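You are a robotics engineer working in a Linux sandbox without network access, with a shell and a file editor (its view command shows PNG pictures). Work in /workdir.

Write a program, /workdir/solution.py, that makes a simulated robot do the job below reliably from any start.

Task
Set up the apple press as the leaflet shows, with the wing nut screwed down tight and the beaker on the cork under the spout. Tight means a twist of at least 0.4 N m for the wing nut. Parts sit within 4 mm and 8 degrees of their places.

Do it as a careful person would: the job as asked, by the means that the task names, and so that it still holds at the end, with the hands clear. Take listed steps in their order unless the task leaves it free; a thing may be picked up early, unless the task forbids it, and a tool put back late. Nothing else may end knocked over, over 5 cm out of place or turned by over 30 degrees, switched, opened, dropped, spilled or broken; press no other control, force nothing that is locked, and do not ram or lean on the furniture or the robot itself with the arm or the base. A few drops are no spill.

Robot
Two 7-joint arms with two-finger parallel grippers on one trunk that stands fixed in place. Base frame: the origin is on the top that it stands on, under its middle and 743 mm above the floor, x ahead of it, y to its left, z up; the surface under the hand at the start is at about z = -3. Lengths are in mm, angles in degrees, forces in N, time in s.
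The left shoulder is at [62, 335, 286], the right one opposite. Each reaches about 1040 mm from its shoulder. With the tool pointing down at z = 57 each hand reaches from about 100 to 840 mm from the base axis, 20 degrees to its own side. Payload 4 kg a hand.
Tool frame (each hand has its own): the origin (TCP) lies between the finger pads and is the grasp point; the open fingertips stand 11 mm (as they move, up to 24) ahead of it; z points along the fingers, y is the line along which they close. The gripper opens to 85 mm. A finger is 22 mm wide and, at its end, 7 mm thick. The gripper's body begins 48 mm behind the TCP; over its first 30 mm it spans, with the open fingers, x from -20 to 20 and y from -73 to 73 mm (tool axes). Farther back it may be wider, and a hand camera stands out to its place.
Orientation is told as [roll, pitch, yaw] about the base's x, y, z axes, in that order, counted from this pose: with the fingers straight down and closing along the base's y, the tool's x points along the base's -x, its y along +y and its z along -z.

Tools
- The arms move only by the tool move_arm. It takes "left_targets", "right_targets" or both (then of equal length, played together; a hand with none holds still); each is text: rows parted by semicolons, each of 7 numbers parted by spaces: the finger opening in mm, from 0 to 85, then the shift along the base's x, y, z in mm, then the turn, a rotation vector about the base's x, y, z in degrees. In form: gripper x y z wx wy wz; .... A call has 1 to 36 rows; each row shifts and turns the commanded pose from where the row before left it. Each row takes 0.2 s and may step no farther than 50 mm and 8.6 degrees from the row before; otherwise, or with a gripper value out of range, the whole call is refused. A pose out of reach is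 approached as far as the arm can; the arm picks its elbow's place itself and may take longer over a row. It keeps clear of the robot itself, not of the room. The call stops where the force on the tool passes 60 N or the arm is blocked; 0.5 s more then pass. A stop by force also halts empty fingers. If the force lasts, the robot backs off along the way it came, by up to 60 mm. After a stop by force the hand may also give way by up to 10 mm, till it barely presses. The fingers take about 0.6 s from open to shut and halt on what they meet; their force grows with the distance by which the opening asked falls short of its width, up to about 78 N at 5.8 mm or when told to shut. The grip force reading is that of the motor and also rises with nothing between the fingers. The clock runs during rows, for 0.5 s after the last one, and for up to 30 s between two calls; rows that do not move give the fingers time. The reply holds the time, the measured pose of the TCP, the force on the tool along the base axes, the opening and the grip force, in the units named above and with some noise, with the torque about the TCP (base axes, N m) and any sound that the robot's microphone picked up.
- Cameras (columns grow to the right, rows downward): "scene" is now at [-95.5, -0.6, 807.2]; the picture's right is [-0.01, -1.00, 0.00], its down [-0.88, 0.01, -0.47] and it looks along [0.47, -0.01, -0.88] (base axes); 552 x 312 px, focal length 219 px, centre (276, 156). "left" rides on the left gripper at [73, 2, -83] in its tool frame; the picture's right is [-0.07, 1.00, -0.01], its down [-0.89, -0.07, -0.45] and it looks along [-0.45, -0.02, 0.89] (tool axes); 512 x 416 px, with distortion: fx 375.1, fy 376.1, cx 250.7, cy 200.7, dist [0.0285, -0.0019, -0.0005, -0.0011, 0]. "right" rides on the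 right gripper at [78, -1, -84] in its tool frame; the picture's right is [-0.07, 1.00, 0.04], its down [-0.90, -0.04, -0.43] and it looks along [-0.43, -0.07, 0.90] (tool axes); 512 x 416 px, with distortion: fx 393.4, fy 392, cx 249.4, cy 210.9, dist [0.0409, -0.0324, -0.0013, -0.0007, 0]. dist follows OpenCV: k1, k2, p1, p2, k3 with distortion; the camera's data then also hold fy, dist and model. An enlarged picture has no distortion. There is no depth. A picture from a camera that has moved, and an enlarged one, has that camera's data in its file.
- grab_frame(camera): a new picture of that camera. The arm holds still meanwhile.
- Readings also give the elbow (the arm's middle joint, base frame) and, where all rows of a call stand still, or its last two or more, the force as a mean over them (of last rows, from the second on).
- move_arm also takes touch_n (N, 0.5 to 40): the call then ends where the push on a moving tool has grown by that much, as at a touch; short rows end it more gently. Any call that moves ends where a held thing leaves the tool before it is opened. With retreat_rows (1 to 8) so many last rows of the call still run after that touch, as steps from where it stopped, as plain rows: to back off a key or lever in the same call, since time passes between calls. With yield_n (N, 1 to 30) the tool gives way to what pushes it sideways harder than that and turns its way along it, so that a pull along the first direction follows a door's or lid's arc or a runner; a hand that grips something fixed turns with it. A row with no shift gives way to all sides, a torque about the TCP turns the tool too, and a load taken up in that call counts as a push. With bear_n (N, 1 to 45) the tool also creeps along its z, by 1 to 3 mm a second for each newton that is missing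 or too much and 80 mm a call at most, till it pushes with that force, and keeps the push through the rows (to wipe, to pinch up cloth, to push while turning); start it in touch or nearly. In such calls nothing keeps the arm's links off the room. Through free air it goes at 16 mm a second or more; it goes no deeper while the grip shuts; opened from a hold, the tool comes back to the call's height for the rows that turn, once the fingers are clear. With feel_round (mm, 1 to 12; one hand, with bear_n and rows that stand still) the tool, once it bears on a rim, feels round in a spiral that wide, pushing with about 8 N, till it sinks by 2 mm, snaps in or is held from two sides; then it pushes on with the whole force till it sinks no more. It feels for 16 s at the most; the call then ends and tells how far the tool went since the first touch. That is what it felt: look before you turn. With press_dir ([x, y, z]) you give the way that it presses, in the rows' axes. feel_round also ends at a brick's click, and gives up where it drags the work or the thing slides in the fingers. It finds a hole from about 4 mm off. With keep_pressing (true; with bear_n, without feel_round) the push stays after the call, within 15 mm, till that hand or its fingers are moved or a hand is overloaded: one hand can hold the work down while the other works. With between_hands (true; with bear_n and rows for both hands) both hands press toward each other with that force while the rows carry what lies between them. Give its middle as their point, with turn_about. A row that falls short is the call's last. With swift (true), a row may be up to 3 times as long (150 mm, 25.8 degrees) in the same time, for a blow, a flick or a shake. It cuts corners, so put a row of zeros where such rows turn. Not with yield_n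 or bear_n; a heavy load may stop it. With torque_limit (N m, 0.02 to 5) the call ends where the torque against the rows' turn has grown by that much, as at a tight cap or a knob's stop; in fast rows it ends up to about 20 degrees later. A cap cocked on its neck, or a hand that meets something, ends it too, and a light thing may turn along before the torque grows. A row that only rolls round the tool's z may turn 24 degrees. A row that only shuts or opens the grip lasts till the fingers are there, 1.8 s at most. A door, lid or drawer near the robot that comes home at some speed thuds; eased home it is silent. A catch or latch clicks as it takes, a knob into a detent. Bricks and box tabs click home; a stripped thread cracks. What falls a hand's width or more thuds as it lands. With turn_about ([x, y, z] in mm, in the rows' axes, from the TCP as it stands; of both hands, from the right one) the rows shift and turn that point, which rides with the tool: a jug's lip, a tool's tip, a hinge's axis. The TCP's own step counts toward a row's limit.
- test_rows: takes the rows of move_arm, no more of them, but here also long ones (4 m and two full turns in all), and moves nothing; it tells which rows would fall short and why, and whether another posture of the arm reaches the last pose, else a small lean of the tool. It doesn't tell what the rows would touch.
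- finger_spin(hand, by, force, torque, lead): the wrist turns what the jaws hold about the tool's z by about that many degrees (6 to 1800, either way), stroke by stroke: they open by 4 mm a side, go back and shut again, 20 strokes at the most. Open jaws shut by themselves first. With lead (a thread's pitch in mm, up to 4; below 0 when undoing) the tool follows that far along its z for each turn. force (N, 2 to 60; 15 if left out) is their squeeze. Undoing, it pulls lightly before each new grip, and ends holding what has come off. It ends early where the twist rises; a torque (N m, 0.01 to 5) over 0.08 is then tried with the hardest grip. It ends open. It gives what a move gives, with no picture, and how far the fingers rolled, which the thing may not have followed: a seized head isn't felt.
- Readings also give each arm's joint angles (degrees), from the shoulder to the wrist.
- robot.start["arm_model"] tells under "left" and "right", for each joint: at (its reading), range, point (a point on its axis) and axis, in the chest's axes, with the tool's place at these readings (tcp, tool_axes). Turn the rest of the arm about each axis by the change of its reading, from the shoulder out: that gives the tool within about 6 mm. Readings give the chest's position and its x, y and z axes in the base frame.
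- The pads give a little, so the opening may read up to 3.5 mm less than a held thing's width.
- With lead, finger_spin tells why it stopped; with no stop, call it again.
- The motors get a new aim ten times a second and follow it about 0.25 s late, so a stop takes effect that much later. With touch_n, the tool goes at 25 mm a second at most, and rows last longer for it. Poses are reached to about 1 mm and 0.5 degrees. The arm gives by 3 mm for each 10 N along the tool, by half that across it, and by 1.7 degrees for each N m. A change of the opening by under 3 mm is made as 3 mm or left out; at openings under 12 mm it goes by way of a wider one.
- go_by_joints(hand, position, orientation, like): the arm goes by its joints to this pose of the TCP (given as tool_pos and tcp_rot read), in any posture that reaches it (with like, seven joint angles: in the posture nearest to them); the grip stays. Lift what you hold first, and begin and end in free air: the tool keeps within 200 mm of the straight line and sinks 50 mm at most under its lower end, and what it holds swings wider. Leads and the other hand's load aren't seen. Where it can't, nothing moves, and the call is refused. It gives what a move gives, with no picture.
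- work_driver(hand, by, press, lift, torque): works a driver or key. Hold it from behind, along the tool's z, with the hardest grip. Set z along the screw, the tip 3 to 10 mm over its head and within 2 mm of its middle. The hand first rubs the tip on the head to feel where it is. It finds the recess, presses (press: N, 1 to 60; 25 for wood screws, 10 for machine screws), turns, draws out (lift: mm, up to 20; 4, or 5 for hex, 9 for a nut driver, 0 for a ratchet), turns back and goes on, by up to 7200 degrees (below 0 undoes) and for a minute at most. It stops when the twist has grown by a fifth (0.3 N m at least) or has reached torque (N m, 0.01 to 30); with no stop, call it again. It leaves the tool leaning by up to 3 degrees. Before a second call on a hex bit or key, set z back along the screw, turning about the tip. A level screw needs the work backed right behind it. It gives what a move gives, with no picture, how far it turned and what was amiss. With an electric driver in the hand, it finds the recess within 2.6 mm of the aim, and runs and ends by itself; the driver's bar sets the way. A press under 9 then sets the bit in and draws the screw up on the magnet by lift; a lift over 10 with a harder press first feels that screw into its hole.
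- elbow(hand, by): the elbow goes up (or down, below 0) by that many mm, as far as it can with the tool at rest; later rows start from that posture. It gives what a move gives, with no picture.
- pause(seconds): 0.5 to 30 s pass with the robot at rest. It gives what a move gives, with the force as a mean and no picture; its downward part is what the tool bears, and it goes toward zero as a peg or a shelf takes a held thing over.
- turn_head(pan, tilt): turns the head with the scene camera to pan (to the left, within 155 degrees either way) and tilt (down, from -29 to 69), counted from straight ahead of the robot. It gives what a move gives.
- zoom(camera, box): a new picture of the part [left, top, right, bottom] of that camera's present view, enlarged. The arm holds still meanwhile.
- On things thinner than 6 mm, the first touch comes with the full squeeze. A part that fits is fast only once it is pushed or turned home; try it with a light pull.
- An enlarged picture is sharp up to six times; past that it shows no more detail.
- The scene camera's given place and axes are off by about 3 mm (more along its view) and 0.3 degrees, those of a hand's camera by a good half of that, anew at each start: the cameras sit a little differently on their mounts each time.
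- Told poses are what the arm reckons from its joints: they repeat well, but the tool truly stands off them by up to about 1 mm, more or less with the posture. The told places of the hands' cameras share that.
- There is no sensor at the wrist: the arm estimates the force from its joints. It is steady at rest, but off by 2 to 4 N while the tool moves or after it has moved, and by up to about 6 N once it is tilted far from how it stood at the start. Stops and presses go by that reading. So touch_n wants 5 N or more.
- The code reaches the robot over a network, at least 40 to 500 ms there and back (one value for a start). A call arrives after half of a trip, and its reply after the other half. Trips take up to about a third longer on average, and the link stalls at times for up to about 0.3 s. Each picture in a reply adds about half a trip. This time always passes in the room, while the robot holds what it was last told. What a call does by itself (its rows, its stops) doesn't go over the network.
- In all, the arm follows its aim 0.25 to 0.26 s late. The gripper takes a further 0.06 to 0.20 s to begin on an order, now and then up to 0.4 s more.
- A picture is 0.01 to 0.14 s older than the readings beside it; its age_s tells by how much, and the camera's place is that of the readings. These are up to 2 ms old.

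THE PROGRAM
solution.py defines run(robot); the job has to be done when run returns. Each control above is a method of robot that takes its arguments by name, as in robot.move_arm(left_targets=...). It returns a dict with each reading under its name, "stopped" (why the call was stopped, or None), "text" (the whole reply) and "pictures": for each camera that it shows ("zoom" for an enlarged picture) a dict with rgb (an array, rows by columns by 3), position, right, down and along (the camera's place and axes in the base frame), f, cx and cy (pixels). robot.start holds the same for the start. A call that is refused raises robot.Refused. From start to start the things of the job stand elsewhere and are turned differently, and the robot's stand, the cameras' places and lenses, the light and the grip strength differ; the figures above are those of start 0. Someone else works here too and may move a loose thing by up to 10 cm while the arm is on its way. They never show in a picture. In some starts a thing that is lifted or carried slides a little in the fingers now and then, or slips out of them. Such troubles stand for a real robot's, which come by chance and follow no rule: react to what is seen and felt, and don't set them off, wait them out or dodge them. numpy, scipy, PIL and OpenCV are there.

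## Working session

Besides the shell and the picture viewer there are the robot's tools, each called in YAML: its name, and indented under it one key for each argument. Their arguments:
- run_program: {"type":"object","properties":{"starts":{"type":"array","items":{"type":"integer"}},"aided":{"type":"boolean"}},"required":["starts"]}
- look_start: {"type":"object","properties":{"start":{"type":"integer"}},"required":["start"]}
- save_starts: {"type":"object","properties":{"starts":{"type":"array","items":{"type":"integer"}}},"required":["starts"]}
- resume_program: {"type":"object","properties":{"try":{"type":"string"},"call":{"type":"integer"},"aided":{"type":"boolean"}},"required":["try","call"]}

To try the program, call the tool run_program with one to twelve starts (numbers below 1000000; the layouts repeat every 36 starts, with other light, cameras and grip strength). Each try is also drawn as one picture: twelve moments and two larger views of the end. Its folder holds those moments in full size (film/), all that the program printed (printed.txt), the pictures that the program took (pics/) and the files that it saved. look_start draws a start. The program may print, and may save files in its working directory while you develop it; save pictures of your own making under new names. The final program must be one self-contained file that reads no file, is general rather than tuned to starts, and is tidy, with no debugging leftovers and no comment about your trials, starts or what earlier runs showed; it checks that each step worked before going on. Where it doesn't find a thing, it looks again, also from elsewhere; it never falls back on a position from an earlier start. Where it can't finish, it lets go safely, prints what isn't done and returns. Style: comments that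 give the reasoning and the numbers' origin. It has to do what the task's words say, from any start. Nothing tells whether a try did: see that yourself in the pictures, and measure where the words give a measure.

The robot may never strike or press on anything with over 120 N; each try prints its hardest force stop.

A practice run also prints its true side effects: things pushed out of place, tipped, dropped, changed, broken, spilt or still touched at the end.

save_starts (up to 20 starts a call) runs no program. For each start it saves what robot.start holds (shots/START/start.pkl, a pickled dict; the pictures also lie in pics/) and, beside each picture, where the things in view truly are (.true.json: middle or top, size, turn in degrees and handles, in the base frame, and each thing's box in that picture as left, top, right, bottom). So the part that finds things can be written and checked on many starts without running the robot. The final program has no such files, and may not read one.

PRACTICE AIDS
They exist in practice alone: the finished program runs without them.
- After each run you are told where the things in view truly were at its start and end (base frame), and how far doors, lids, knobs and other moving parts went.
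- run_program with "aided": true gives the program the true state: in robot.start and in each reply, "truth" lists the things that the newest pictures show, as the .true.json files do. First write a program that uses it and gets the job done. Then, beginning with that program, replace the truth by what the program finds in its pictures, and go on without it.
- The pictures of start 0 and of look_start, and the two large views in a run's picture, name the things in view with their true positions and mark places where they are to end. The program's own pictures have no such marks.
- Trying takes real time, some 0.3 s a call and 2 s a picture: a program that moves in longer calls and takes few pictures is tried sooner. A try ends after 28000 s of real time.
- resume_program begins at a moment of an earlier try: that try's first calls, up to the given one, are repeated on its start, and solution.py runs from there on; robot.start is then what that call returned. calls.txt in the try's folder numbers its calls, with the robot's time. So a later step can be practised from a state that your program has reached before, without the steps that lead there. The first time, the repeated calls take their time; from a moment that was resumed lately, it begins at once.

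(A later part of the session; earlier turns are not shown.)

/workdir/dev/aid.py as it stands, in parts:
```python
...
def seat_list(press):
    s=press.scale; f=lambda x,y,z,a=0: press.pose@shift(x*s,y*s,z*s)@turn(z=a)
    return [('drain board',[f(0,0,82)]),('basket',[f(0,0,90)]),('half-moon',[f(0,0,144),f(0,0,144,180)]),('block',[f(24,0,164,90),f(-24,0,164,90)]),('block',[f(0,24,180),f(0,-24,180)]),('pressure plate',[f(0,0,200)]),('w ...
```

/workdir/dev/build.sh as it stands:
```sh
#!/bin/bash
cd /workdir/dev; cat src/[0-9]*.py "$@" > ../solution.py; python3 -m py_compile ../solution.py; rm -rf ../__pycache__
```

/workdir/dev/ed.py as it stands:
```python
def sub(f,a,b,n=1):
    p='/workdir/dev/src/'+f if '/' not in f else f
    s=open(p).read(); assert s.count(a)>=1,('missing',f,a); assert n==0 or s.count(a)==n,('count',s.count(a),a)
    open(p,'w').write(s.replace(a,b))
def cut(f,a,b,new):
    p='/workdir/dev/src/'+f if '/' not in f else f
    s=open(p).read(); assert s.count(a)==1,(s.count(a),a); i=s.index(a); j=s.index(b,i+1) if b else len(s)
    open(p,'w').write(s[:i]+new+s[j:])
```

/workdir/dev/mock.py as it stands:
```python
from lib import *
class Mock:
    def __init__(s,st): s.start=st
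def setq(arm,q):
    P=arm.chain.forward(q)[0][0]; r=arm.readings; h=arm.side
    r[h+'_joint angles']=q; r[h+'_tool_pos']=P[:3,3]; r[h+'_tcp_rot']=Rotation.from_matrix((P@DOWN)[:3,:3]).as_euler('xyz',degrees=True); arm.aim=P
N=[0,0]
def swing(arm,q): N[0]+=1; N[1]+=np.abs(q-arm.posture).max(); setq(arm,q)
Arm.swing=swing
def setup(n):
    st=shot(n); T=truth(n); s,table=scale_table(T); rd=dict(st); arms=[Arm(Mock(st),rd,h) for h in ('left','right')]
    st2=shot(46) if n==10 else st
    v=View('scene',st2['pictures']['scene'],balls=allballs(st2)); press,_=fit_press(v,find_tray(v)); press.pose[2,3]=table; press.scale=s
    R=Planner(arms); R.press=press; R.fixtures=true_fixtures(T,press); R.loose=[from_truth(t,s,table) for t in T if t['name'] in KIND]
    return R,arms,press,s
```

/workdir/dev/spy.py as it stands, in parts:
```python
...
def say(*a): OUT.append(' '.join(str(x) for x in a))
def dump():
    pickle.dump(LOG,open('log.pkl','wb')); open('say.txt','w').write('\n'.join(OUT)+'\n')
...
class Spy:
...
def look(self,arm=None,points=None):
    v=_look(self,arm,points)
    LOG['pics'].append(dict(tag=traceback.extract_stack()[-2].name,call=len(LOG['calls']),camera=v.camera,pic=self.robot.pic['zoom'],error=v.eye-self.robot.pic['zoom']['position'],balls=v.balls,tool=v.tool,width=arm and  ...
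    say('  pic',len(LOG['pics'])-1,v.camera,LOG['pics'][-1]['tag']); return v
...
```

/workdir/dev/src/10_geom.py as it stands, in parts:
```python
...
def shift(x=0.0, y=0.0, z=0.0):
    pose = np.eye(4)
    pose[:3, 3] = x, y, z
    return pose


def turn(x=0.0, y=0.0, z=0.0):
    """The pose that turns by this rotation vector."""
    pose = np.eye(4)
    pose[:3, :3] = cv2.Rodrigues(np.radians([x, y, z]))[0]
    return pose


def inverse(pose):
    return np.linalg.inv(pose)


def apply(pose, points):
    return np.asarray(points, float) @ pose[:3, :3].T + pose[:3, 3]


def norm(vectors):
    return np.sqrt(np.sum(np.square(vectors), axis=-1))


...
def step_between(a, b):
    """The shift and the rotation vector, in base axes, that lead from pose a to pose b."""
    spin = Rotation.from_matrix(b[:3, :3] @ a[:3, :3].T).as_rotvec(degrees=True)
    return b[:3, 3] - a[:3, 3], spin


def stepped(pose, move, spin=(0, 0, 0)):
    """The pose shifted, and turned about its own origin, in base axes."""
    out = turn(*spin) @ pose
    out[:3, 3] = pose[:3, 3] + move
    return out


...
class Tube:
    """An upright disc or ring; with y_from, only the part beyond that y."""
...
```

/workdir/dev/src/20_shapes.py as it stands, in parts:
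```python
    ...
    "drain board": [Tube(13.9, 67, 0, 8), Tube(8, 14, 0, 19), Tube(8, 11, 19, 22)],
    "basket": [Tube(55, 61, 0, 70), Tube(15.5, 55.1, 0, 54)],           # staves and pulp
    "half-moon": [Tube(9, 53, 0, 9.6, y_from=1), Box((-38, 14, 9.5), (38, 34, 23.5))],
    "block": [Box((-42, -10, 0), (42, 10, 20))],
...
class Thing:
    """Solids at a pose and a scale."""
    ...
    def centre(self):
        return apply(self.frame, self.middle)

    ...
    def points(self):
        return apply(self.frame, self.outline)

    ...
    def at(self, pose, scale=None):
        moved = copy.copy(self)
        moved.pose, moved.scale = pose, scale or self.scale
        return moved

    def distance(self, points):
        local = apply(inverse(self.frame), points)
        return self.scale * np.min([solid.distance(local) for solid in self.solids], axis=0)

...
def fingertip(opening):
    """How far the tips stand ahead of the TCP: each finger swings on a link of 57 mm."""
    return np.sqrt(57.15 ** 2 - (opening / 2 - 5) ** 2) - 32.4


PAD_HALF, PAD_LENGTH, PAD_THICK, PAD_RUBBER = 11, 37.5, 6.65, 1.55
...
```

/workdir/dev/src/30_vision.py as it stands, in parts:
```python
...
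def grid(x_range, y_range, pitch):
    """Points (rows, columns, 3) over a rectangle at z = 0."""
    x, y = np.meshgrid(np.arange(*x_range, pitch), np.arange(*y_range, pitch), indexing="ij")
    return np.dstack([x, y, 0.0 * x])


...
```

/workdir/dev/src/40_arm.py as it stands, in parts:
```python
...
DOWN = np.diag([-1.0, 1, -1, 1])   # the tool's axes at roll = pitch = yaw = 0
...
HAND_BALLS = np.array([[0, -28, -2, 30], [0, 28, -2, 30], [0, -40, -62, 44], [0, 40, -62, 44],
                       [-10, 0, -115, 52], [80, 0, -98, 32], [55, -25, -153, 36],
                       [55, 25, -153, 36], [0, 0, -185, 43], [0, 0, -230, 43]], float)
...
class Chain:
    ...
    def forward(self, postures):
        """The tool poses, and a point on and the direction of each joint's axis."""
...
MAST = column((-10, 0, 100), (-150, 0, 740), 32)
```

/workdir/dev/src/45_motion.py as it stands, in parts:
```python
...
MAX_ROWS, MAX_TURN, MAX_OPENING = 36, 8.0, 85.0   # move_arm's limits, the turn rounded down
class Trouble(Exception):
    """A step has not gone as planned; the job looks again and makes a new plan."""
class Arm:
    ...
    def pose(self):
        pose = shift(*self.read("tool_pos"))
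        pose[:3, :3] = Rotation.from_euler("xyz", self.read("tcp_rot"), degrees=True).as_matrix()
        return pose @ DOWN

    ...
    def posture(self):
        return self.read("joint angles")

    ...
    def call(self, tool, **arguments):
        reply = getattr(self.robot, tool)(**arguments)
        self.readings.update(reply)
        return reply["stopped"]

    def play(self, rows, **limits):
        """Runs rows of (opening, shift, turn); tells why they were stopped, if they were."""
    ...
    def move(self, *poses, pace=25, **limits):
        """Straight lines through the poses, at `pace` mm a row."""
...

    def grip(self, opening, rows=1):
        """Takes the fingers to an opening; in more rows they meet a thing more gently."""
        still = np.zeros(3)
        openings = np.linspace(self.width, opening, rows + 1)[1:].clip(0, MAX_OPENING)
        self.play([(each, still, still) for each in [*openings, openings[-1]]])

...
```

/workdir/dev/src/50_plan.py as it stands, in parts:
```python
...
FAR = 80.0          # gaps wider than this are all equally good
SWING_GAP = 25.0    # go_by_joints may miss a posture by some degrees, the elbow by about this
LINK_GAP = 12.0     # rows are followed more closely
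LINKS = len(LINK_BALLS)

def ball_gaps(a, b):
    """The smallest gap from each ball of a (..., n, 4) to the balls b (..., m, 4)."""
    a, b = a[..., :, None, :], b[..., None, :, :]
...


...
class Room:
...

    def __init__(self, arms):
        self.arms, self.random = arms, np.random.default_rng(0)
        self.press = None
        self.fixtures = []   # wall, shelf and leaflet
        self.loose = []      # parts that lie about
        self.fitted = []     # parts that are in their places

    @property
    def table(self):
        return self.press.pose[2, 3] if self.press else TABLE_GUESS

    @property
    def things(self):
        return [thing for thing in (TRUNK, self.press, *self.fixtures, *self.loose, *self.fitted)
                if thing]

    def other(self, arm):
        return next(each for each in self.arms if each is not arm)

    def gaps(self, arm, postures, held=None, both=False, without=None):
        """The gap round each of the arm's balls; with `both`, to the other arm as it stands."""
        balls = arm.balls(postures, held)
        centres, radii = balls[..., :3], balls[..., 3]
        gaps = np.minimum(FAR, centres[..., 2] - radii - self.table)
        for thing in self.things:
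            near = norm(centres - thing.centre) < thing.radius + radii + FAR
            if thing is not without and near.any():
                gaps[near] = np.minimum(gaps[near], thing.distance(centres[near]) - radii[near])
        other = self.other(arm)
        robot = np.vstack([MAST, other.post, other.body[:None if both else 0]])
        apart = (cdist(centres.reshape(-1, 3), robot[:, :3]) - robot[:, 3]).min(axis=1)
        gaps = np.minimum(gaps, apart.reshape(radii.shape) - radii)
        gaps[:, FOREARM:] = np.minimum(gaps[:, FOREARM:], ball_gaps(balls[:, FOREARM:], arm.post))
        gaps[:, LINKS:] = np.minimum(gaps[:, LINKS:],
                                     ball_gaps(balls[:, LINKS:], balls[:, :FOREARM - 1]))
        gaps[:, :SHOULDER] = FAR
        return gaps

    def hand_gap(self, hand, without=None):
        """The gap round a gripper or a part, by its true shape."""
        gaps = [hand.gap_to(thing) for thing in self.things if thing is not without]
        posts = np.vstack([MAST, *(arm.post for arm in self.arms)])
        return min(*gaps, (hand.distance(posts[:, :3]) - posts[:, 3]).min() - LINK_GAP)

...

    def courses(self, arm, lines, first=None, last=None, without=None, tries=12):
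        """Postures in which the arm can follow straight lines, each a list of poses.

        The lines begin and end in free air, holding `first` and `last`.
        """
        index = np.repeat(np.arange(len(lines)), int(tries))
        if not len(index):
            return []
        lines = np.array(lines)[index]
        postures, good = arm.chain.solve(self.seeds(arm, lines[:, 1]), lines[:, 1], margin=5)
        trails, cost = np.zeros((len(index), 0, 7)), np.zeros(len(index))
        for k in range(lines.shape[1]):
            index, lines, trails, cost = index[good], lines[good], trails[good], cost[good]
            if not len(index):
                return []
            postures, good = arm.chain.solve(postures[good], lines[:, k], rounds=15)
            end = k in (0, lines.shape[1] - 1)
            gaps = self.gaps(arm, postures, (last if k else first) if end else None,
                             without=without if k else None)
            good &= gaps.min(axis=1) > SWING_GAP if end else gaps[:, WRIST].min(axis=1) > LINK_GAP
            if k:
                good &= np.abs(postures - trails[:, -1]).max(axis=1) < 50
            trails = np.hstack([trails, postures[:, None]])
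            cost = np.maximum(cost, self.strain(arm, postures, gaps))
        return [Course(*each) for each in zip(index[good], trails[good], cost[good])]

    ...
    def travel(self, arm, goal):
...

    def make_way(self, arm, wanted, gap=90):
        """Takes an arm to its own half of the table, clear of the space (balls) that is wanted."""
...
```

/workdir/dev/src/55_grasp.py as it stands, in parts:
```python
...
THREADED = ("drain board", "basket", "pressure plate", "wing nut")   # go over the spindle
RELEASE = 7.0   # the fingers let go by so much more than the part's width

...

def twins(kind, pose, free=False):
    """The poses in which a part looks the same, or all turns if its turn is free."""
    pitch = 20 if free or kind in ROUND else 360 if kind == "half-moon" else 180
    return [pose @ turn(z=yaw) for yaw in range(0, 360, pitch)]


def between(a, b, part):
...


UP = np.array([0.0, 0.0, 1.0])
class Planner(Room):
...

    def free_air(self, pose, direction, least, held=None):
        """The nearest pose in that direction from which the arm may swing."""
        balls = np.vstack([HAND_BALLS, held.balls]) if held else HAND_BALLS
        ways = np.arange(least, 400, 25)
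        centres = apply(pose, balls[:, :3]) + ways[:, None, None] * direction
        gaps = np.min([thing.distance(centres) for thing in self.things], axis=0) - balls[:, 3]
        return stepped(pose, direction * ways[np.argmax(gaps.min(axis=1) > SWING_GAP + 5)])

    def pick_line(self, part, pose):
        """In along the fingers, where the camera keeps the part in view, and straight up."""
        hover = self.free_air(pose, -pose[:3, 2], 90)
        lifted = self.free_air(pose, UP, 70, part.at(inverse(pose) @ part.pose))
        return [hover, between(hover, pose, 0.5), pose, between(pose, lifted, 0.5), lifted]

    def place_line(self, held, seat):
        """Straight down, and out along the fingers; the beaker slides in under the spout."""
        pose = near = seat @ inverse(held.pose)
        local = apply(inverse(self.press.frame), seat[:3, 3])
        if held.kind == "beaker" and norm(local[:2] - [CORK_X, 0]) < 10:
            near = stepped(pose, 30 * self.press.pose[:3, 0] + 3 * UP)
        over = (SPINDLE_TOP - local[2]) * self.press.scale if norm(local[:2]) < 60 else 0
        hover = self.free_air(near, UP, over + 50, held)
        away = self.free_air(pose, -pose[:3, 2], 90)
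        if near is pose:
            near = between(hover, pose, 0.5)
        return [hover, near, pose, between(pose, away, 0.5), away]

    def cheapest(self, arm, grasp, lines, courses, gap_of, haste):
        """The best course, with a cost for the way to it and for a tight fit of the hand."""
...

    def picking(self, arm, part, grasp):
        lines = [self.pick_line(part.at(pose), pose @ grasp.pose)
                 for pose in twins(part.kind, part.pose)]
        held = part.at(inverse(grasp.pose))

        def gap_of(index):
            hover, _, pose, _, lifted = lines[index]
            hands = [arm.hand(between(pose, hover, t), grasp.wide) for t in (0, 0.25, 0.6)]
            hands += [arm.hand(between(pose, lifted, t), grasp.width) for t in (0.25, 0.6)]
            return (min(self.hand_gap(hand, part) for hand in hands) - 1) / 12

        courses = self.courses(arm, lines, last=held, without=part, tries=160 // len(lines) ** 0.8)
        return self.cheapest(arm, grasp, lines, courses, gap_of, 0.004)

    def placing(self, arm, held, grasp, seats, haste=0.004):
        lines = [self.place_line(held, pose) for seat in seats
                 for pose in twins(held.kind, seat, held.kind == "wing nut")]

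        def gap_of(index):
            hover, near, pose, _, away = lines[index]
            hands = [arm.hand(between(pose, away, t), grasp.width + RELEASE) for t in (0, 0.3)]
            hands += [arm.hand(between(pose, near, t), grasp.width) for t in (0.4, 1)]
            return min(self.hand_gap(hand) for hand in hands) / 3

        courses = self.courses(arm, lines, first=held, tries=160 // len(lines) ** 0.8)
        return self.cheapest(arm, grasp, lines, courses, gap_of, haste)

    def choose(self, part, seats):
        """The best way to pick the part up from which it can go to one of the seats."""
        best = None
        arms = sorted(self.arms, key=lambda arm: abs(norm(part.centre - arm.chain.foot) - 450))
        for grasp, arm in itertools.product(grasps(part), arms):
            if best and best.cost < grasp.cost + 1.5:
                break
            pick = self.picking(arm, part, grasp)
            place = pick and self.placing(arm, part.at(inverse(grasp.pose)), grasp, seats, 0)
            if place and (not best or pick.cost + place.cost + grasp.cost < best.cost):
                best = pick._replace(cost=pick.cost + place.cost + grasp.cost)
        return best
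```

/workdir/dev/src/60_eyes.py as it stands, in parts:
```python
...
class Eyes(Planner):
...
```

View /workdir/dev/v.png

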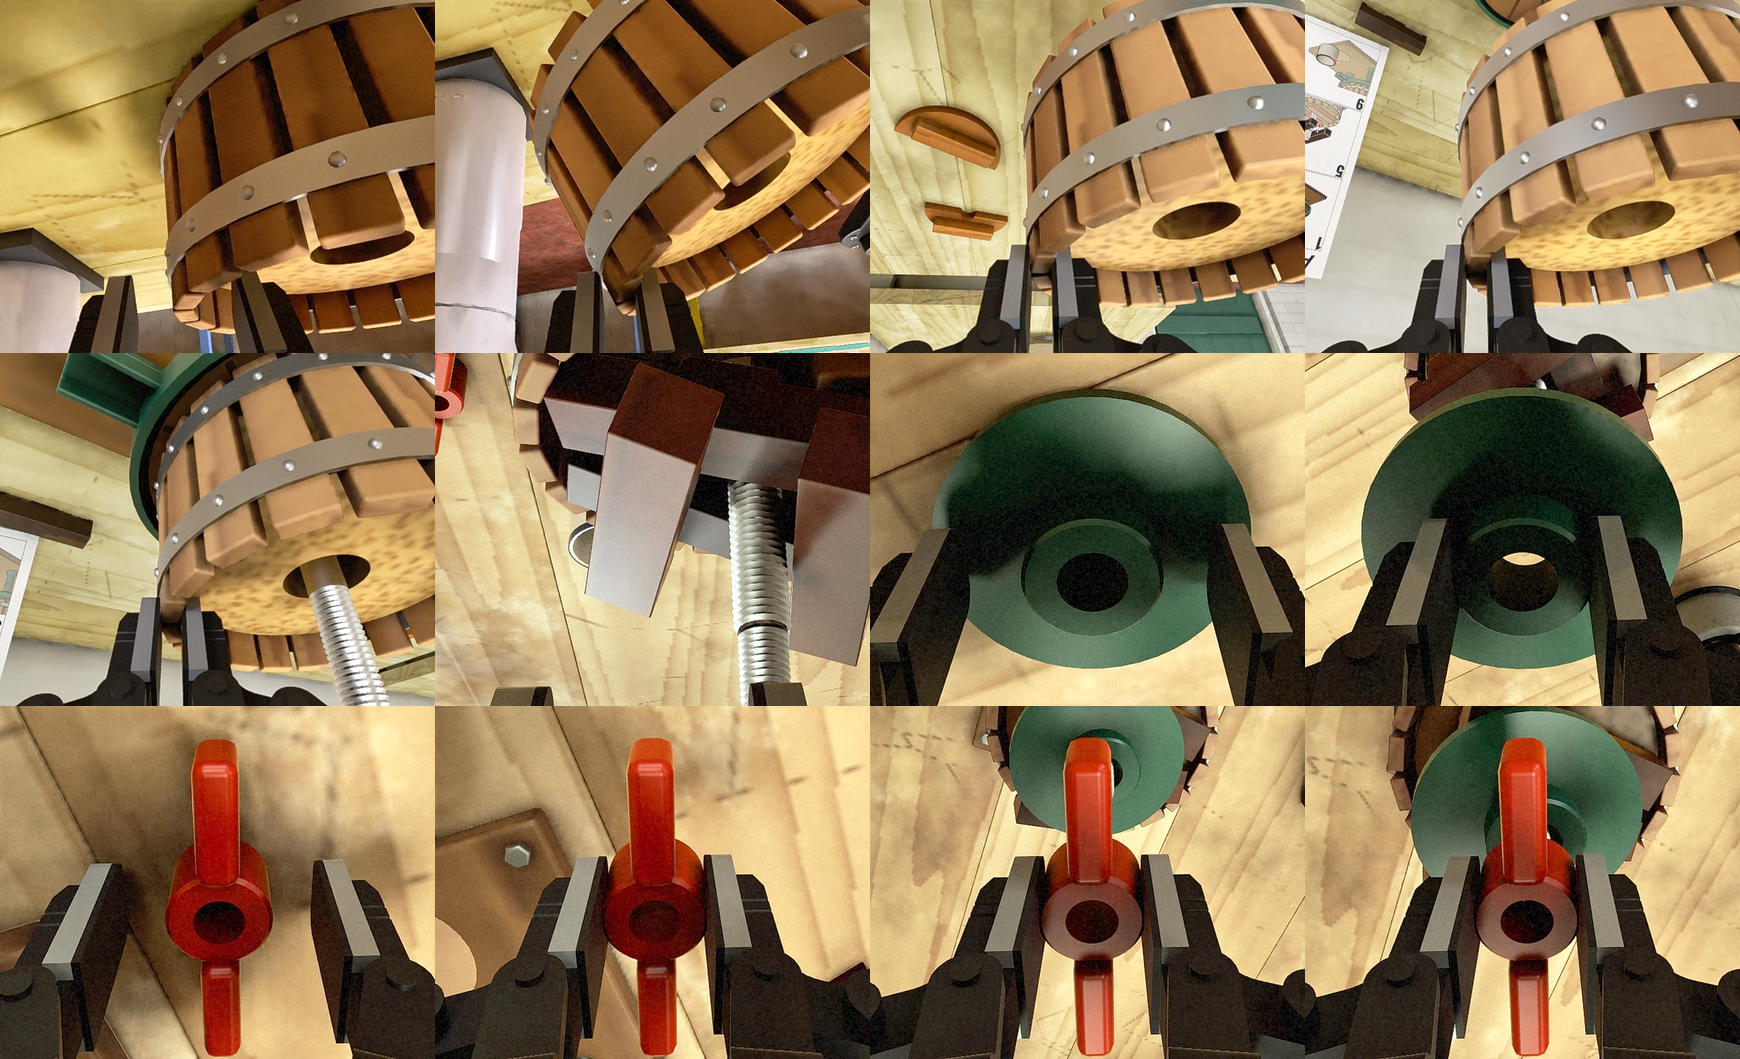

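```bash
cd /workdir/dev; cat >> spy.py <<'E'
def resumed(robot):
    st=robot.start=dict(robot.start); st['pictures']={c:robot.grab_frame(camera=c)['pictures'][c] for c in ('left','right','scene')}
    return robot
def rel(a,b): m,w=step_between(a,b); return np.r_[m,w]
E
cat > x2.py <<'E'

def work(robot):
    J=Eyes(robot); a=J.arms[1]; s=0.975; home=a.pose
    def B():
        J.look(a); t=[t for t in robot.truth if t['name']=='press basket'][0]; return t
    t=B(); d=home[:2,3]-t['centre'][:2]; y=home[:2,1]*np.sign(home[:2,1]@d); yaw=np.degrees(np.arctan2(y[1],y[0]))-90
    end=-np.sign((turn(z=-yaw)@home)[0,2])
    for lean,roll,z in ((40,0,0),(28,0,0),(10,0,0),(28,15,0),(28,25,0),(28,-12,0)):
        t=B(); P=shift(*t['centre'][:2],-10)@turn(z=yaw); an=np.radians(lean); w=7+22*np.sin(np.radians(abs(roll)))
        G=P@shift(0,58*s,63*s)@turn(x=-roll)@shift(end*(2-11*np.cos(an)),0,-9*s+11*np.sin(an))@turn(z=90-90*end)@turn(y=lean)@DOWN@turn(z=180)@shift(z=-fingertip(7))
        a.move(stepped(G,30*UP)); a.grip(w+8); a.move(stepped(G,-10*UP),pace=4,touch_n=6); say('==',lean,roll,'touch',(a.pose[2,3]-G[2,3]).round(1))
        a.move(stepped(a.aim,(0.5+4*np.sin(np.radians(abs(roll))))*UP)); a.grip(0); H=a.aim
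        a.move(stepped(H,45*UP),pace=5); t=B(); say('  lifted',t['centre'],t['tilt'],t['foot_top_z'])
        a.move(stepped(H,80*UP),stepped(H,45*UP),pace=40); t=B(); say('  shaken',t['centre'],t['tilt'],t['foot_top_z'])
        a.move(H,pace=4,touch_n=14); a.grip(30); a.move(stepped(H,40*UP))
def run(robot):
    try: work(resumed(Spy(robot)))
    except Exception: say(traceback.format_exc())
    dump()
E
./build.sh aid.py spy.py x2.py; sed -n '43,45p' ../runs/013_start6/calls.txt | cut -c1-100
```

```text
43 72.6 s move_arm
44 74.4 s move_arm
45 74.4 s zoom
```

resume_program:
  try: "013_start6"
  call: 43
  aided: true

```text
start 6: the program ran to its end; ended at 176 s after 82 calls; force stops 0; side effects: none; picture: runs/014_start6/film.png
truly, at the start (base frame, mm): drain board middle [494.0, -6.0, 1.0], turned 87.0 degrees; press basket middle [162.0, 134.0, 25.0], turned 49.0 degrees; half-moon plate middle [473.0, 365.0, 2.0], turned 127.0 degrees; half-moon plate middle [218.0, 274.0, 2.0], turned 147.0 degrees; notched block middle [480.0, 227.0, 0.0], turned 26.0 degrees; notched block middle [296.0, -402.0, 0.0], turned 111.0 degrees; notched block middle [490.0, -205.0, 0.0], turned -68.0 degrees; notched block middle [290.0, -299.0, 0.0], turned 103.0 degrees; pressure plate middle [391.0, -284.0, 0.0], turned 44.0 degrees; enamel beaker middle [179.0, -175.0, 16.0], turned -101.0 degrees; wing nut middle [476.0, -399.0, 2.0], turned 114.0 degrees
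truly, at the end (base frame, mm): drain board middle [328.0, -64.0, 81.0], turned 76.0 degrees; press basket middle [159.0, 137.0, 25.0], turned 47.0 degrees; half-moon plate middle [473.0, 365.0, 2.0], turned 127.0 degrees; half-moon plate middle [218.0, 274.0, 2.0], turned 147.0 degrees; notched block middle [490.0, -205.0, 0.0], turned -68.0 degrees; notched block middle [290.0, -299.0, 0.0], turned 103.0 degrees; pressure plate middle [391.0, -284.0, 0.0], turned 44.0 degrees; enamel beaker middle [179.0, -175.0, 16.0], turned -101.0 degrees
```

```bash
cd /workdir/runs; d=$(ls -d */ | tail -1); grep -v "^  pic" $d/say.txt | sed 's/T \[[^]]*\]//' | grep -B1 "^==\|lifted\|shaken\|Error" | grep -v "^--" | cut -c1-130
```

```text
  #8 t78 mo r [181.8 188.   69.2] F [ 0.  -0.6  0.6]  w 15.6 0.1 stopped in row 10 (right hand): touch
== 40 0 touch 0.5
  #11 t83 mo r [182.  187.8 114.7] F [-1.4 -2.4 -7.8]  w 10.3 30.7 
  lifted [165.0, 144.0, 54.0] 16 [-2.0, 109.0]
  #13 t84 mo r [183.4 189.1 116.3] F [ 0.9 -0.4 -7. ]  w 10.8 30.7 
  shaken [171.0, 148.0, 47.0] 24 [-15.0, 109.0]
  #21 t95 mo r [181.1 189.   70.1] F [ 0.1 -1.5  1.6]  w 14.7 0.4 stopped in row 11 (right hand): touch
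== 28 0 touch 0.5
  #24 t100 mo r [181.  188.5 115.6] F [-1.4 -0.2 -8.5]  w 9.9 31.4 
  lifted [160.0, 145.0, 56.0] 15 [0.0, 111.0]
  #26 t101 mo r [181.  188.9 115.9] F [-0.7 -1.1 -6.9]  w 9.9 30.0 
  shaken [169.0, 150.0, 46.0] 23 [-17.0, 108.0]
  #34 t112 mo r [169.9 190.1  69.1] F [-1.3 -1.   1.9]  w 14.7 0.5 stopped in row 10 (right hand): touch
== 10 0 touch 0.2
  #37 t117 mo r [170.9 190.6 114.8] F [-1.  -1.1 -8.4]  w 9.2 31.0 
  lifted [158.0, 138.0, 66.0] 4 [26.0, 106.0]
  #39 t118 mo r [171.3 191.9 117.1] F [-0.2 -0.4 -7.3]  w 11.2 31.1 
  shaken [160.0, 147.0, 53.0] 18 [-6.0, 111.0]
  #47 t130 mo r [171.9 194.2  65.8] F [-1.3 -1.6  0.4]  w 20.9 0.0 stopped in row 10 (right hand): touch
== 28 15 touch -3.2
  #50 t134 mo r [171.3 194.6 112. ] F [-0.5 -1.2 -9.6]  w 12.1 31.2 
  lifted [153.0, 136.0, 69.0] 0 [35.0, 104.0]
  #52 t136 mo r [171.1 194.3 112.2] F [-0.2 -2.  -9.2]  w 12.1 31.0 
  shaken [153.0, 136.0, 69.0] 0 [35.0, 103.0]
  #60 t146 mo r [170.4 199.6  61.4] F [ 0.  -2.7  0.7]  w 24.9 0.7 stopped in row 11 (right hand): touch
== 28 25 touch -6.5
  #63 t152 mo r [169.8 199.2 108.2] F [-0.7 -1.5 -9.9]  w 14.3 30.6 
  lifted [152.0, 137.0, 71.0] 3 [33.0, 110.0]
  #65 t153 mo r [170.4 200.  111. ] F [ 0.2 -1.  -7. ]  w 14.1 30.6 
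  shaken [152.0, 137.0, 74.0] 4 [33.0, 114.0]
  #73 t165 mo r [166.4 188.9  72.6] F [0.1 0.3 1.9]  w 19.6 0.1 stopped in row 9 (right hand): touch
== 28 -12 touch 3.3
  #76 t169 mo r [167.4 188.3 119.1] F [-1.2 -0.9 -7.1]  w 9.2 30.4 
  lifted [156.0, 156.0, 47.0] 25 [-20.0, 114.0]
  #78 t170 mo r [167.1 188.8 121.2] F [-0.3  0.6 -2.9]  w 7.7 30.5 
  shaken [163.0, 154.0, 46.0] 24 [-18.0, 110.0]
```

```bash
cd /workdir/dev; python3 - <<'E'
from ed import *
sub('20_shapes.py','''    "basket": [Tube(55, 61, 0, 70), Tube(15.5, 55.1, 0, 54)],           # staves and pulp
''','''    "basket": [Tube(55, 61, 0, 70), Tube(15.5, 55.1, 0, 54),            # staves and pulp
               Tube(60.9, 62, 6, 16), Tube(60.9, 62, 48, 58)],          # hoops
''')
cut('55_grasp.py','RELEASE = ','def twins(','''RELEASE = 5.0   # the fingers let go by so much more than the part's width

Grasp = collections.namedtuple("Grasp", "pose width wide cost")
Line = collections.namedtuple("Line", "arm grasp poses postures cost")


def pinch(x, y, z, lean, width, end=1):
    """The tool pose that closes along y, with the pads' lowest corner at (end * x, y, z).

    The hand leans toward that end. A lean above 0 has the camera on the low side.
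    """
    angle = np.radians(abs(lean))
    return (shift(end * (x - PAD_HALF * np.cos(angle)), y, z + PAD_HALF * np.sin(angle))
            @ turn(z=90 - 90 * end) @ turn(y=abs(lean)) @ DOWN @ turn(z=180 * (lean > 0))
            @ shift(z=-fingertip(width)))


def grasps(part, any_hold=False):
    """Tool poses in the part's frame, the best first.

    The spindle comes up through the middle of the press, so the hand leans away from it, the
    more the lower the part goes. Else an upright hand is better: its camera looks down.
    With any_hold there are also grasps that only serve to bring a part out of a corner.
    """
    s, steep = part.scale, (8, -8, 25, -25, 40, -40, -55)
    # The middle and the width of what is pinched, then rows of x, z and leans for pinch().
    y, width, good, others = {
        "drain board": (0, 28 * s, [(2, 8 * s + 1.5, (38, 45, -56))], [(8, 10 * s, steep)]),
        "basket": (0, 6 * s, [(2, -9 * s - 2, (28, 40, -55))], [(6, -9 * s - 2, steep)]),
        "half-moon": (24 * s, 20 * s, [(30 * s, 10 * s + 2, (-25, 12, -12, 25, -40, 40)),
                                       (33, 16 * s + 1, (8, -8, 20, -20))],
                      [(x, 10 * s + 2, steep) for x in (36, 5, -15)]),
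        "block": (0, 20 * s, [(33, 6 * s, (-8, 8, -25, 25, -40, 40))],
                  [(x, 13 * s, steep) for x in (41, 5, -20)]),
        "pressure plate": (0, 32 * s, [(PAD_HALF, 6 * s + 2, (0,)), (4, 6 * s + 2, steep[2:])], []),
        "wing nut": (0, 26 * s, [(PAD_HALF, 4, (0,))], [(5, 4, steep)]),
        "beaker": (0, 56 * s, [(8, 24 * s, (22, 35, 48, -40, -55))], [(8, 24 * s, (0,))]),
    }[part.kind]
    holds = [(pinch(x, y, z, lean, width, end), width)
             for x, z, leans in good + others * any_hold for lean in leans
             for end in ((1, -1) if part.kind in ("basket", "half-moon") else (1,))]
    if part.kind == "wing nut" and any_hold:
        holds += [(pinch(x, 0, 13 * s, lean, 9 * s), 9 * s) for x in (40, -18) for lean in steep]
    if part.kind == "basket":
        # Its weight, 58 mm beside the wall, pries weak fingers open. With the hand rolled
        # outward, the outer finger bears lower on the wall and has half as much lever again.
        holds = [(shift(0, 58 * s, 63 * s) @ turn(x=-BASKET_ROLL) @ pose, 12.5 * s)
                 for pose, _ in holds]
    return [Grasp(pose, width, min(width + spare, MAX_OPENING), 3 * k / len(holds) + cost)
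            for spare, cost in ((22, 0), (10, 3)) for k, (pose, width) in enumerate(holds)]


BASKET_ROLL = 16


''')
cut('55_grasp.py','    def free_air(','    def pick_line(','''    def free_air(self, pose, direction, least, held=None):
        """The nearest pose in that direction from which the arm may swing."""
        balls = np.vstack([HAND_BALLS, held.balls]) if held else HAND_BALLS
        ways = np.arange(least, 400, 15)
        centres = apply(pose, balls[:, :3]) + ways[:, None, None] * direction
        balls = np.dstack([centres, np.tile(balls[:, 3], (len(ways), 1))])
        gaps = np.minimum(self.room_gaps(balls), ball_gaps(balls, self.posts)).min(axis=1)
        return stepped(pose, direction * ways[np.argmax(gaps > min(SWING_GAP + 5, gaps.max() - 1))])

''')
cut('55_grasp.py','    def pick_line(','    def place_line(','''    def pick_line(self, part, pose):
        """In along the fingers, where the camera keeps the part in view, and up.

        Beside the foot of an arm, both ends of the line stand off from it.
        """
        foot = min((arm.chain.foot for arm in self.arms), key=lambda at: norm(part.centre - at))
        out = (part.centre - foot) * [1, 1, 0]
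        out *= np.clip((200 - norm(out)) / 120, 0, 0.8) / norm(out)
        hover = self.free_air(pose, out - pose[:3, 2], 90)
        lifted = self.free_air(pose, out + UP, 70, part.at(inverse(pose) @ part.pose))
        return [hover, between(hover, pose, 0.5), pose, between(pose, lifted, 0.5), lifted]

''')
cut('55_grasp.py','    def picking(','    def placing(','''    def picking(self, arm, part, grasp):
        hands = {k: arm.hand(pose @ grasp.pose, grasp.wide)
                 for k, pose in enumerate(twins(part.kind, part.pose))}
        if len(hands) < 3:   # a quick test spares most of the search
            hands = {k: hand for k, hand in hands.items() if self.hand_gap(hand, part) > 1}
        lines = [self.pick_line(part.at(hand.pose @ inverse(grasp.pose)), hand.pose)
                 for hand in hands.values() if hand.points[:, 2].min() > self.table + 2.5]

        def gap_of(index):
            hover, _, pose, _, lifted = lines[index]
            hands = [arm.hand(between(pose, hover, t), grasp.wide) for t in (0, 0.25, 0.6)]
            hands += [arm.hand(between(pose, lifted, t), grasp.width) for t in (0.25, 0.6)]
            return (min(self.hand_gap(hand, part) for hand in hands) - 1) / 12

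        courses = self.courses(arm, lines, last=part.at(inverse(grasp.pose)), without=part)
        return self.cheapest(arm, grasp, lines, courses, gap_of, 0.004)

''')
sub('55_grasp.py',', tries=160 // len(lines) ** 0.8','')
cut('55_grasp.py','    def choose(',None,'''    def choose(self, part, seats, any_hold=False):
        """The best way to pick the part up from which it can go to one of the seats."""
        best = None
        arms = sorted(self.arms, key=lambda arm: abs(norm(part.centre - arm.chain.foot) - 450))
        for grasp, arm in itertools.product(grasps(part, any_hold), arms):
            if best and best.cost < grasp.cost + 1.5:
                break
            pick = self.picking(arm, part, grasp)
            place = pick and self.placing(arm, part.at(inverse(grasp.pose)), grasp, seats, 0)
            if place and (not best or pick.cost + place.cost + grasp.cost < best.cost):
                best = pick._replace(cost=pick.cost + place.cost + grasp.cost)
        return best

    def free_spots(self, count=4):
        """Places on the table, round the press and in easy reach, with the most room."""
        spots = apply(self.press.pose, grid((-420, 421), (-240, 241), 20).reshape(-1, 3))
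        room = np.min([thing.distance(spots + 15 * UP) for thing in self.things], axis=0)
        reach = np.array([norm(spots - arm.chain.foot) for arm in self.arms])
        merit = (np.minimum(np.minimum(room, reach.min(axis=0) - 100), 150)
                 - 0.3 * np.maximum(np.abs(reach - 470).min(axis=0) - 80, 0))
        found = []
        for _ in range(count):
            found.append(shift(*spots[merit.argmax()]))
            merit[norm(spots - found[-1][:3, 3]) < 150] = -np.inf
        return found

    def relay(self, part, seats):
        """A way to a free spot from which the part can be taken to its seat, and that spot."""
        for spot, yaw in itertools.product(self.free_spots(), (0, 90)):
            spot = spot @ turn(z=yaw)
            if self.choose(part.at(spot), seats):
                line = self.choose(part, [spot], any_hold=True)
                if line:
                    return line, spot
        return None, None
''')
cut('50_plan.py','    def gaps(self','        other = self.other(arm)','''    @property
    def posts(self):
        return np.vstack([MAST, *(arm.post for arm in self.arms)])

    def room_gaps(self, balls, without=None):
        centres, radii = balls[..., :3], balls[..., 3]
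        gaps = np.minimum(FAR, centres[..., 2] - radii - self.table - CLUTTER)
        for thing in self.things:
            near = norm(centres - thing.centre) < thing.radius + radii + FAR
            if thing is not without and near.any():
                gaps[near] = np.minimum(gaps[near], thing.distance(centres[near]) - radii[near])
        return gaps

    def gaps(self, arm, postures, held=None, both=False, without=None):
        """The gap round each of the arm's balls; with `both`, to the other arm as it stands."""
        balls = arm.balls(postures, held)
        centres, radii = balls[..., :3], balls[..., 3]
        gaps = self.room_gaps(balls, without)
''')
sub('50_plan.py','        posts = np.vstack([MAST, *(arm.post for arm in self.arms)])\n','        posts = self.posts\n')
sub('50_plan.py','LINKS = len','CLUTTER = 55.0      # with SWING_GAP, swings pass over any part, even one that has been moved\nLINKS = len')
sub('50_plan.py',', without=None, tries=12):',', without=None):')
sub('50_plan.py','''        index = np.repeat(np.arange(len(lines)), int(tries))
        if not len(index):
            return []
''','''        if not lines:
            return []
        index = np.repeat(np.arange(len(lines)), 8 + 60 // len(lines))
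''')
cut('45_motion.py','    def grip(','    def swing(','''    def grip(self, opening):
        self.play([(min(opening, MAX_OPENING), np.zeros(3), np.zeros(3))] * 2)

''')
cut('45_motion.py','    def swing(',None,'''    def swing(self, posture, splits=3):
        """Goes to a posture on the straight line between the joint angles."""
        pose = self.chain.forward(posture)[0][0]
        angles = Rotation.from_matrix((pose @ DOWN)[:3, :3]).as_euler("xyz", degrees=True)
        try:
            stopped = self.call("go_by_joints", hand=self.side, position=pose[:3, 3].tolist(),
                                orientation=angles.tolist(), like=posture.tolist())
            self.aim = self.pose if stopped else pose
        except self.robot.Refused:
            # It takes shorter swings more readily, and a very short one is a straight line.
            if splits:
                self.swing((self.posture + posture) / 2, splits - 1)
                return self.swing(posture, splits - 1)
            stopped = self.move(pose)
        if stopped:
            raise Trouble(f"the {self.side} arm did not get there: {stopped}")
''')
E
cat > tplan.py <<'E'
from mock import *
def do(R,p,L,seats):
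    a=L.arm; R.make_way(R.other(a),a.balls(L.postures).reshape(-1,4)); R.travel(a,L.postures[0]); setq(a,L.postures[-1]); a.held=p.at(inverse(L.grasp.pose)); R.loose.remove(p)
    M=R.placing(a,a.held,L.grasp,seats)
    if not M: raise Trouble('noplace')
    R.make_way(R.other(a),a.balls(M.postures).reshape(-1,4)); R.travel(a,M.postures[0]); setq(a,M.postures[-1])
    P=M.poses[2]@a.held.pose; a.held=None; return p.at(P)
for n in map(int,sys.argv[1:]):
    t0=time.time(); N[:]=0,0
    R,arms,press,s=setup(n); out=[]
    for kind,seats in seat_list(press):
        while seats:
            c=[p for p in R.loose if p.kind==kind]
            if not c: R.fitted.append(Thing(kind,seats.pop(),s)); continue
            for p in c:
                L=R.choose(p,seats)
                if L: break
            try:
                if not L:
                    L,spot=R.relay(p,seats)
                    if not L: raise Trouble('noplan')
                    out.append('R%.1f/%.0f'%(L.grasp.cost,L.cost)); p=do(R,p,L,[spot]); R.loose.append(p); L=R.choose(p,seats)
                    if not L: raise Trouble('noplan2')
                q=do(R,p,L,seats); R.fitted.append(q)
                seats.pop(int(np.argmin([norm(p.at(x).centre-q.centre) for x in seats])))
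                out.append('%s%.1f'%(kind[:2],L.grasp.cost))
            except Trouble as e:
                out.append('**%s %s %s**'%(kind,e,p.centre[:2].round()))
                for a in arms: a.held=None
                if p in R.loose: R.loose.remove(p)
                R.fitted.append(p.at(seats.pop()))
    print(n,' '.join(out),'hops',N[0],'cpu %.0f'%(time.time()-t0),flush=True)
E
export OMP_NUM_THREADS=1 OPENBLAS_NUM_THREADS=1; (timeout 560 python3 tplan.py $(seq 0 17) > o1.txt 2>&1 & timeout 560 python3 tplan.py $(seq 18 35) > o2.txt 2>&1; wait); cat o1.txt o2.txt
```

```text
0 dr0.0 ba0.0 **half-moon no free way for the right arm [199. 383.]** ha0.1 bl0.0 bl0.0 bl0.0 bl0.0 pr0.0 R1.1/2 wi0.0 be0.0 hops 47 cpu 8
1 dr0.0 ba0.0 ha0.3 ha0.3 bl0.5 bl0.0 bl0.0 bl0.0 pr0.0 R1.1/2 wi0.0 be0.0 hops 44 cpu 9
2 dr0.0 ba0.0 ha0.5 ha0.3 bl2.0 bl0.0 bl1.0 bl0.0 pr0.0 wi0.0 be0.0 hops 49 cpu 10
3 dr0.0 ba0.0 ha0.1 ha0.5 bl0.0 bl0.0 bl0.0 bl0.0 pr0.5 R1.6/3 wi0.0 be0.0 hops 49 cpu 8
4 dr0.0 ba0.0 ha0.5 bl0.0 bl0.0 bl0.0 bl0.0 pr0.5 wi0.0 be0.0 hops 40 cpu 8
5 dr0.0 ba0.0 ha0.0 R1.6/4 ha0.1 bl0.0 bl1.0 bl0.0 bl0.0 pr0.0 **wing nut noplan [  60. -206.]** be0.0 hops 46 cpu 31
6 dr0.0 ba0.0 ha0.5 ha0.5 bl0.0 bl0.0 bl0.0 bl0.0 pr0.0 wi0.0 be0.0 hops 40 cpu 6
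7 dr0.0 ba0.0 ha0.1 ha0.0 bl0.0 bl0.0 bl0.0 R0.8/4 bl0.0 pr0.0 R0.4/1 wi0.0 be0.0 hops 46 cpu 11
8 dr0.0 ba0.0 ha0.1 ha0.0 bl0.0 bl0.0 bl0.0 bl0.0 pr0.0 wi0.0 be0.0 hops 52 cpu 8
9 dr0.0 ba0.0 ha0.1 ha0.1 bl0.0 bl0.0 bl0.0 bl0.0 pr0.0 wi0.0 be0.0 hops 43 cpu 6
10 dr0.0 ba0.0 ha0.1 **half-moon no free way for the left arm [456. 815.]** bl1.0 bl0.0 bl0.0 bl0.0 pr0.0 wi0.0 be0.0 hops 42 cpu 9
11 dr0.0 ba0.0 **half-moon no free way for the right arm [ 76. 144.]** **half-moon no free way for the right arm [140.  -9.]** bl0.0 bl0.0 **block no free way for the left arm [ 766. -214.]** **block noplan [924.  32.]** pr0.0 wi0.0 be0.0 hops 35 cpu 32
12 dr0.0 ba0.0 ha0.0 ha0.3 bl1.0 bl0.0 **block no free way for the right arm [286. 318.]** **pressure plate no free way for the right arm [ 418. -423.]** R0.4/2 wi0.0 be0.6 hops 58 cpu 18
13 dr0.0 ba0.0 ha0.0 ha0.3 bl0.0 bl0.0 bl0.0 bl1.0 pr0.0 wi0.0 be0.0 hops 41 cpu 7
14 dr0.0 ba0.0 ha0.1 ha0.0 bl1.0 bl0.0 bl0.0 bl0.0 pr0.0 wi0.0 be0.0 hops 47 cpu 7
15 dr0.0 ba0.0 ha1.4 ha0.5 bl0.0 bl0.0 bl0.0 bl0.0 pr0.0 wi0.0 be1.2 hops 45 cpu 9
16 dr0.0 ba0.0 ha0.0 ha0.1 bl0.0 bl2.0 bl0.0 bl0.0 pr0.0 wi0.0 be0.0 hops 48 cpu 9
17 dr0.0 ba0.0 ha0.1 ha0.0 bl0.0 bl0.0 bl0.0 pr0.0 wi3.0 be0.0 hops 44 cpu 6
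18 dr0.0 ba0.0 ha0.0 ha0.0 bl1.0 bl0.0 bl0.0 bl0.0 pr0.5 R0.4/1 wi0.0 be0.0 hops 47 cpu 7
19 dr0.0 ba0.0 ha0.0 ha1.2 bl0.0 bl0.0 bl0.0 bl0.0 pr0.0 R1.9/4 wi0.0 be0.0 hops 56 cpu 9
20 dr0.0 ba0.0 ha0.5 ha0.3 bl0.0 bl1.0 bl0.0 bl0.0 pr0.0 R0.4/2 wi0.0 be0.0 hops 46 cpu 8
21 dr0.0 ba0.0 ha0.0 ha0.3 bl0.0 bl0.0 bl0.0 bl0.0 pr0.0 wi0.0 be0.0 hops 43 cpu 6
22 dr0.0 ba0.0 **half-moon no free way for the left arm [475. 372.]** ha0.1 bl0.0 bl0.0 bl0.0 bl0.0 pr0.5 wi0.0 be0.0 hops 41 cpu 6
23 dr0.0 ba0.0 ha0.0 ha0.3 bl0.0 bl0.0 bl0.0 bl0.0 pr0.5 wi0.0 be0.0 hops 36 cpu 6
24 dr0.0 ba0.0 ha0.0 ha0.0 **block no free way for the left arm [  25. -190.]** bl0.0 bl0.0 bl0.0 pr0.5 wi0.0 be0.6 hops 38 cpu 9
25 dr0.0 ba0.0 ha0.0 ha0.3 bl0.0 bl0.0 bl0.0 bl0.0 pr0.0 R0.7/2 wi0.0 be0.0 hops 46 cpu 8
26 dr0.0 ba0.0 ha0.3 ha0.5 bl0.5 bl0.0 bl0.5 R1.4/5 bl0.0 pr0.0 R0.7/2 wi0.0 be0.6 hops 53 cpu 12
27 dr0.0 ba0.0 ha0.1 ha0.3 bl0.0 bl0.0 bl0.0 bl0.0 pr0.0 wi0.0 be0.0 hops 43 cpu 6
28 dr0.0 ba0.0 ha0.5 ha0.3 bl1.0 bl0.0 bl0.0 bl0.0 pr0.0 wi0.0 be0.0 hops 45 cpu 7
29 dr0.0 ba0.0 ha0.1 ha0.0 bl1.0 bl0.0 bl0.0 bl0.0 pr0.0 R0.4/2 wi0.0 be0.0 hops 37 cpu 8
30 dr0.0 ba0.0 ha0.3 ha0.1 bl0.0 bl0.5 bl0.0 R1.4/2 bl0.0 pr0.0 wi0.0 be0.0 hops 50 cpu 8
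31 **drain board no free way for the left arm [363. 211.]** **basket no free way for the left arm [ 320. -278.]** **half-moon no free way for the left arm [  13. -119.]** **half-moon no free way for the right arm [195.  22.]** bl0.0 **block no free way for the left arm [650.  34.]** bl0.0 R1.7/4 **block no free way for the left arm [783.  13.]** **pressure plate no free way for the left arm [ 270. -150.]** R0.7/1 **wing nut no free way for the left arm [906. -31.]** **beaker no free way for the left arm [778. -81.]** hops 11 cpu 10
32 dr0.0 ba0.0 ha0.5 ha0.0 bl0.5 bl0.0 bl0.0 bl0.0 pr0.0 R0.7/1 wi0.0 be0.0 hops 60 cpu 8
33 dr0.0 ba0.0 ha0.0 ha0.3 bl0.0 bl0.0 bl0.0 pr0.0 wi0.0 be1.2 hops 37 cpu 7
34 dr0.0 ba0.0 ha0.0 ha0.0 bl0.0 bl0.5 bl0.0 bl2.0 pr0.0 wi0.0 be0.0 hops 50 cpu 8
35 dr0.0 ba0.0 ha0.0 ha0.0 bl1.0 **block no free way for the left arm [ 181. -132.]** **block no free way for the right arm [289. -78.]** **block no free way for the right arm [308.  67.]** **pressure plate no free way for the right arm [578. 514.]** R0.4/2 **wing nut no free way for the right arm [168. 217.]** **beaker no free way for the right arm [460.  48.]** hops 32 cpu 8
```

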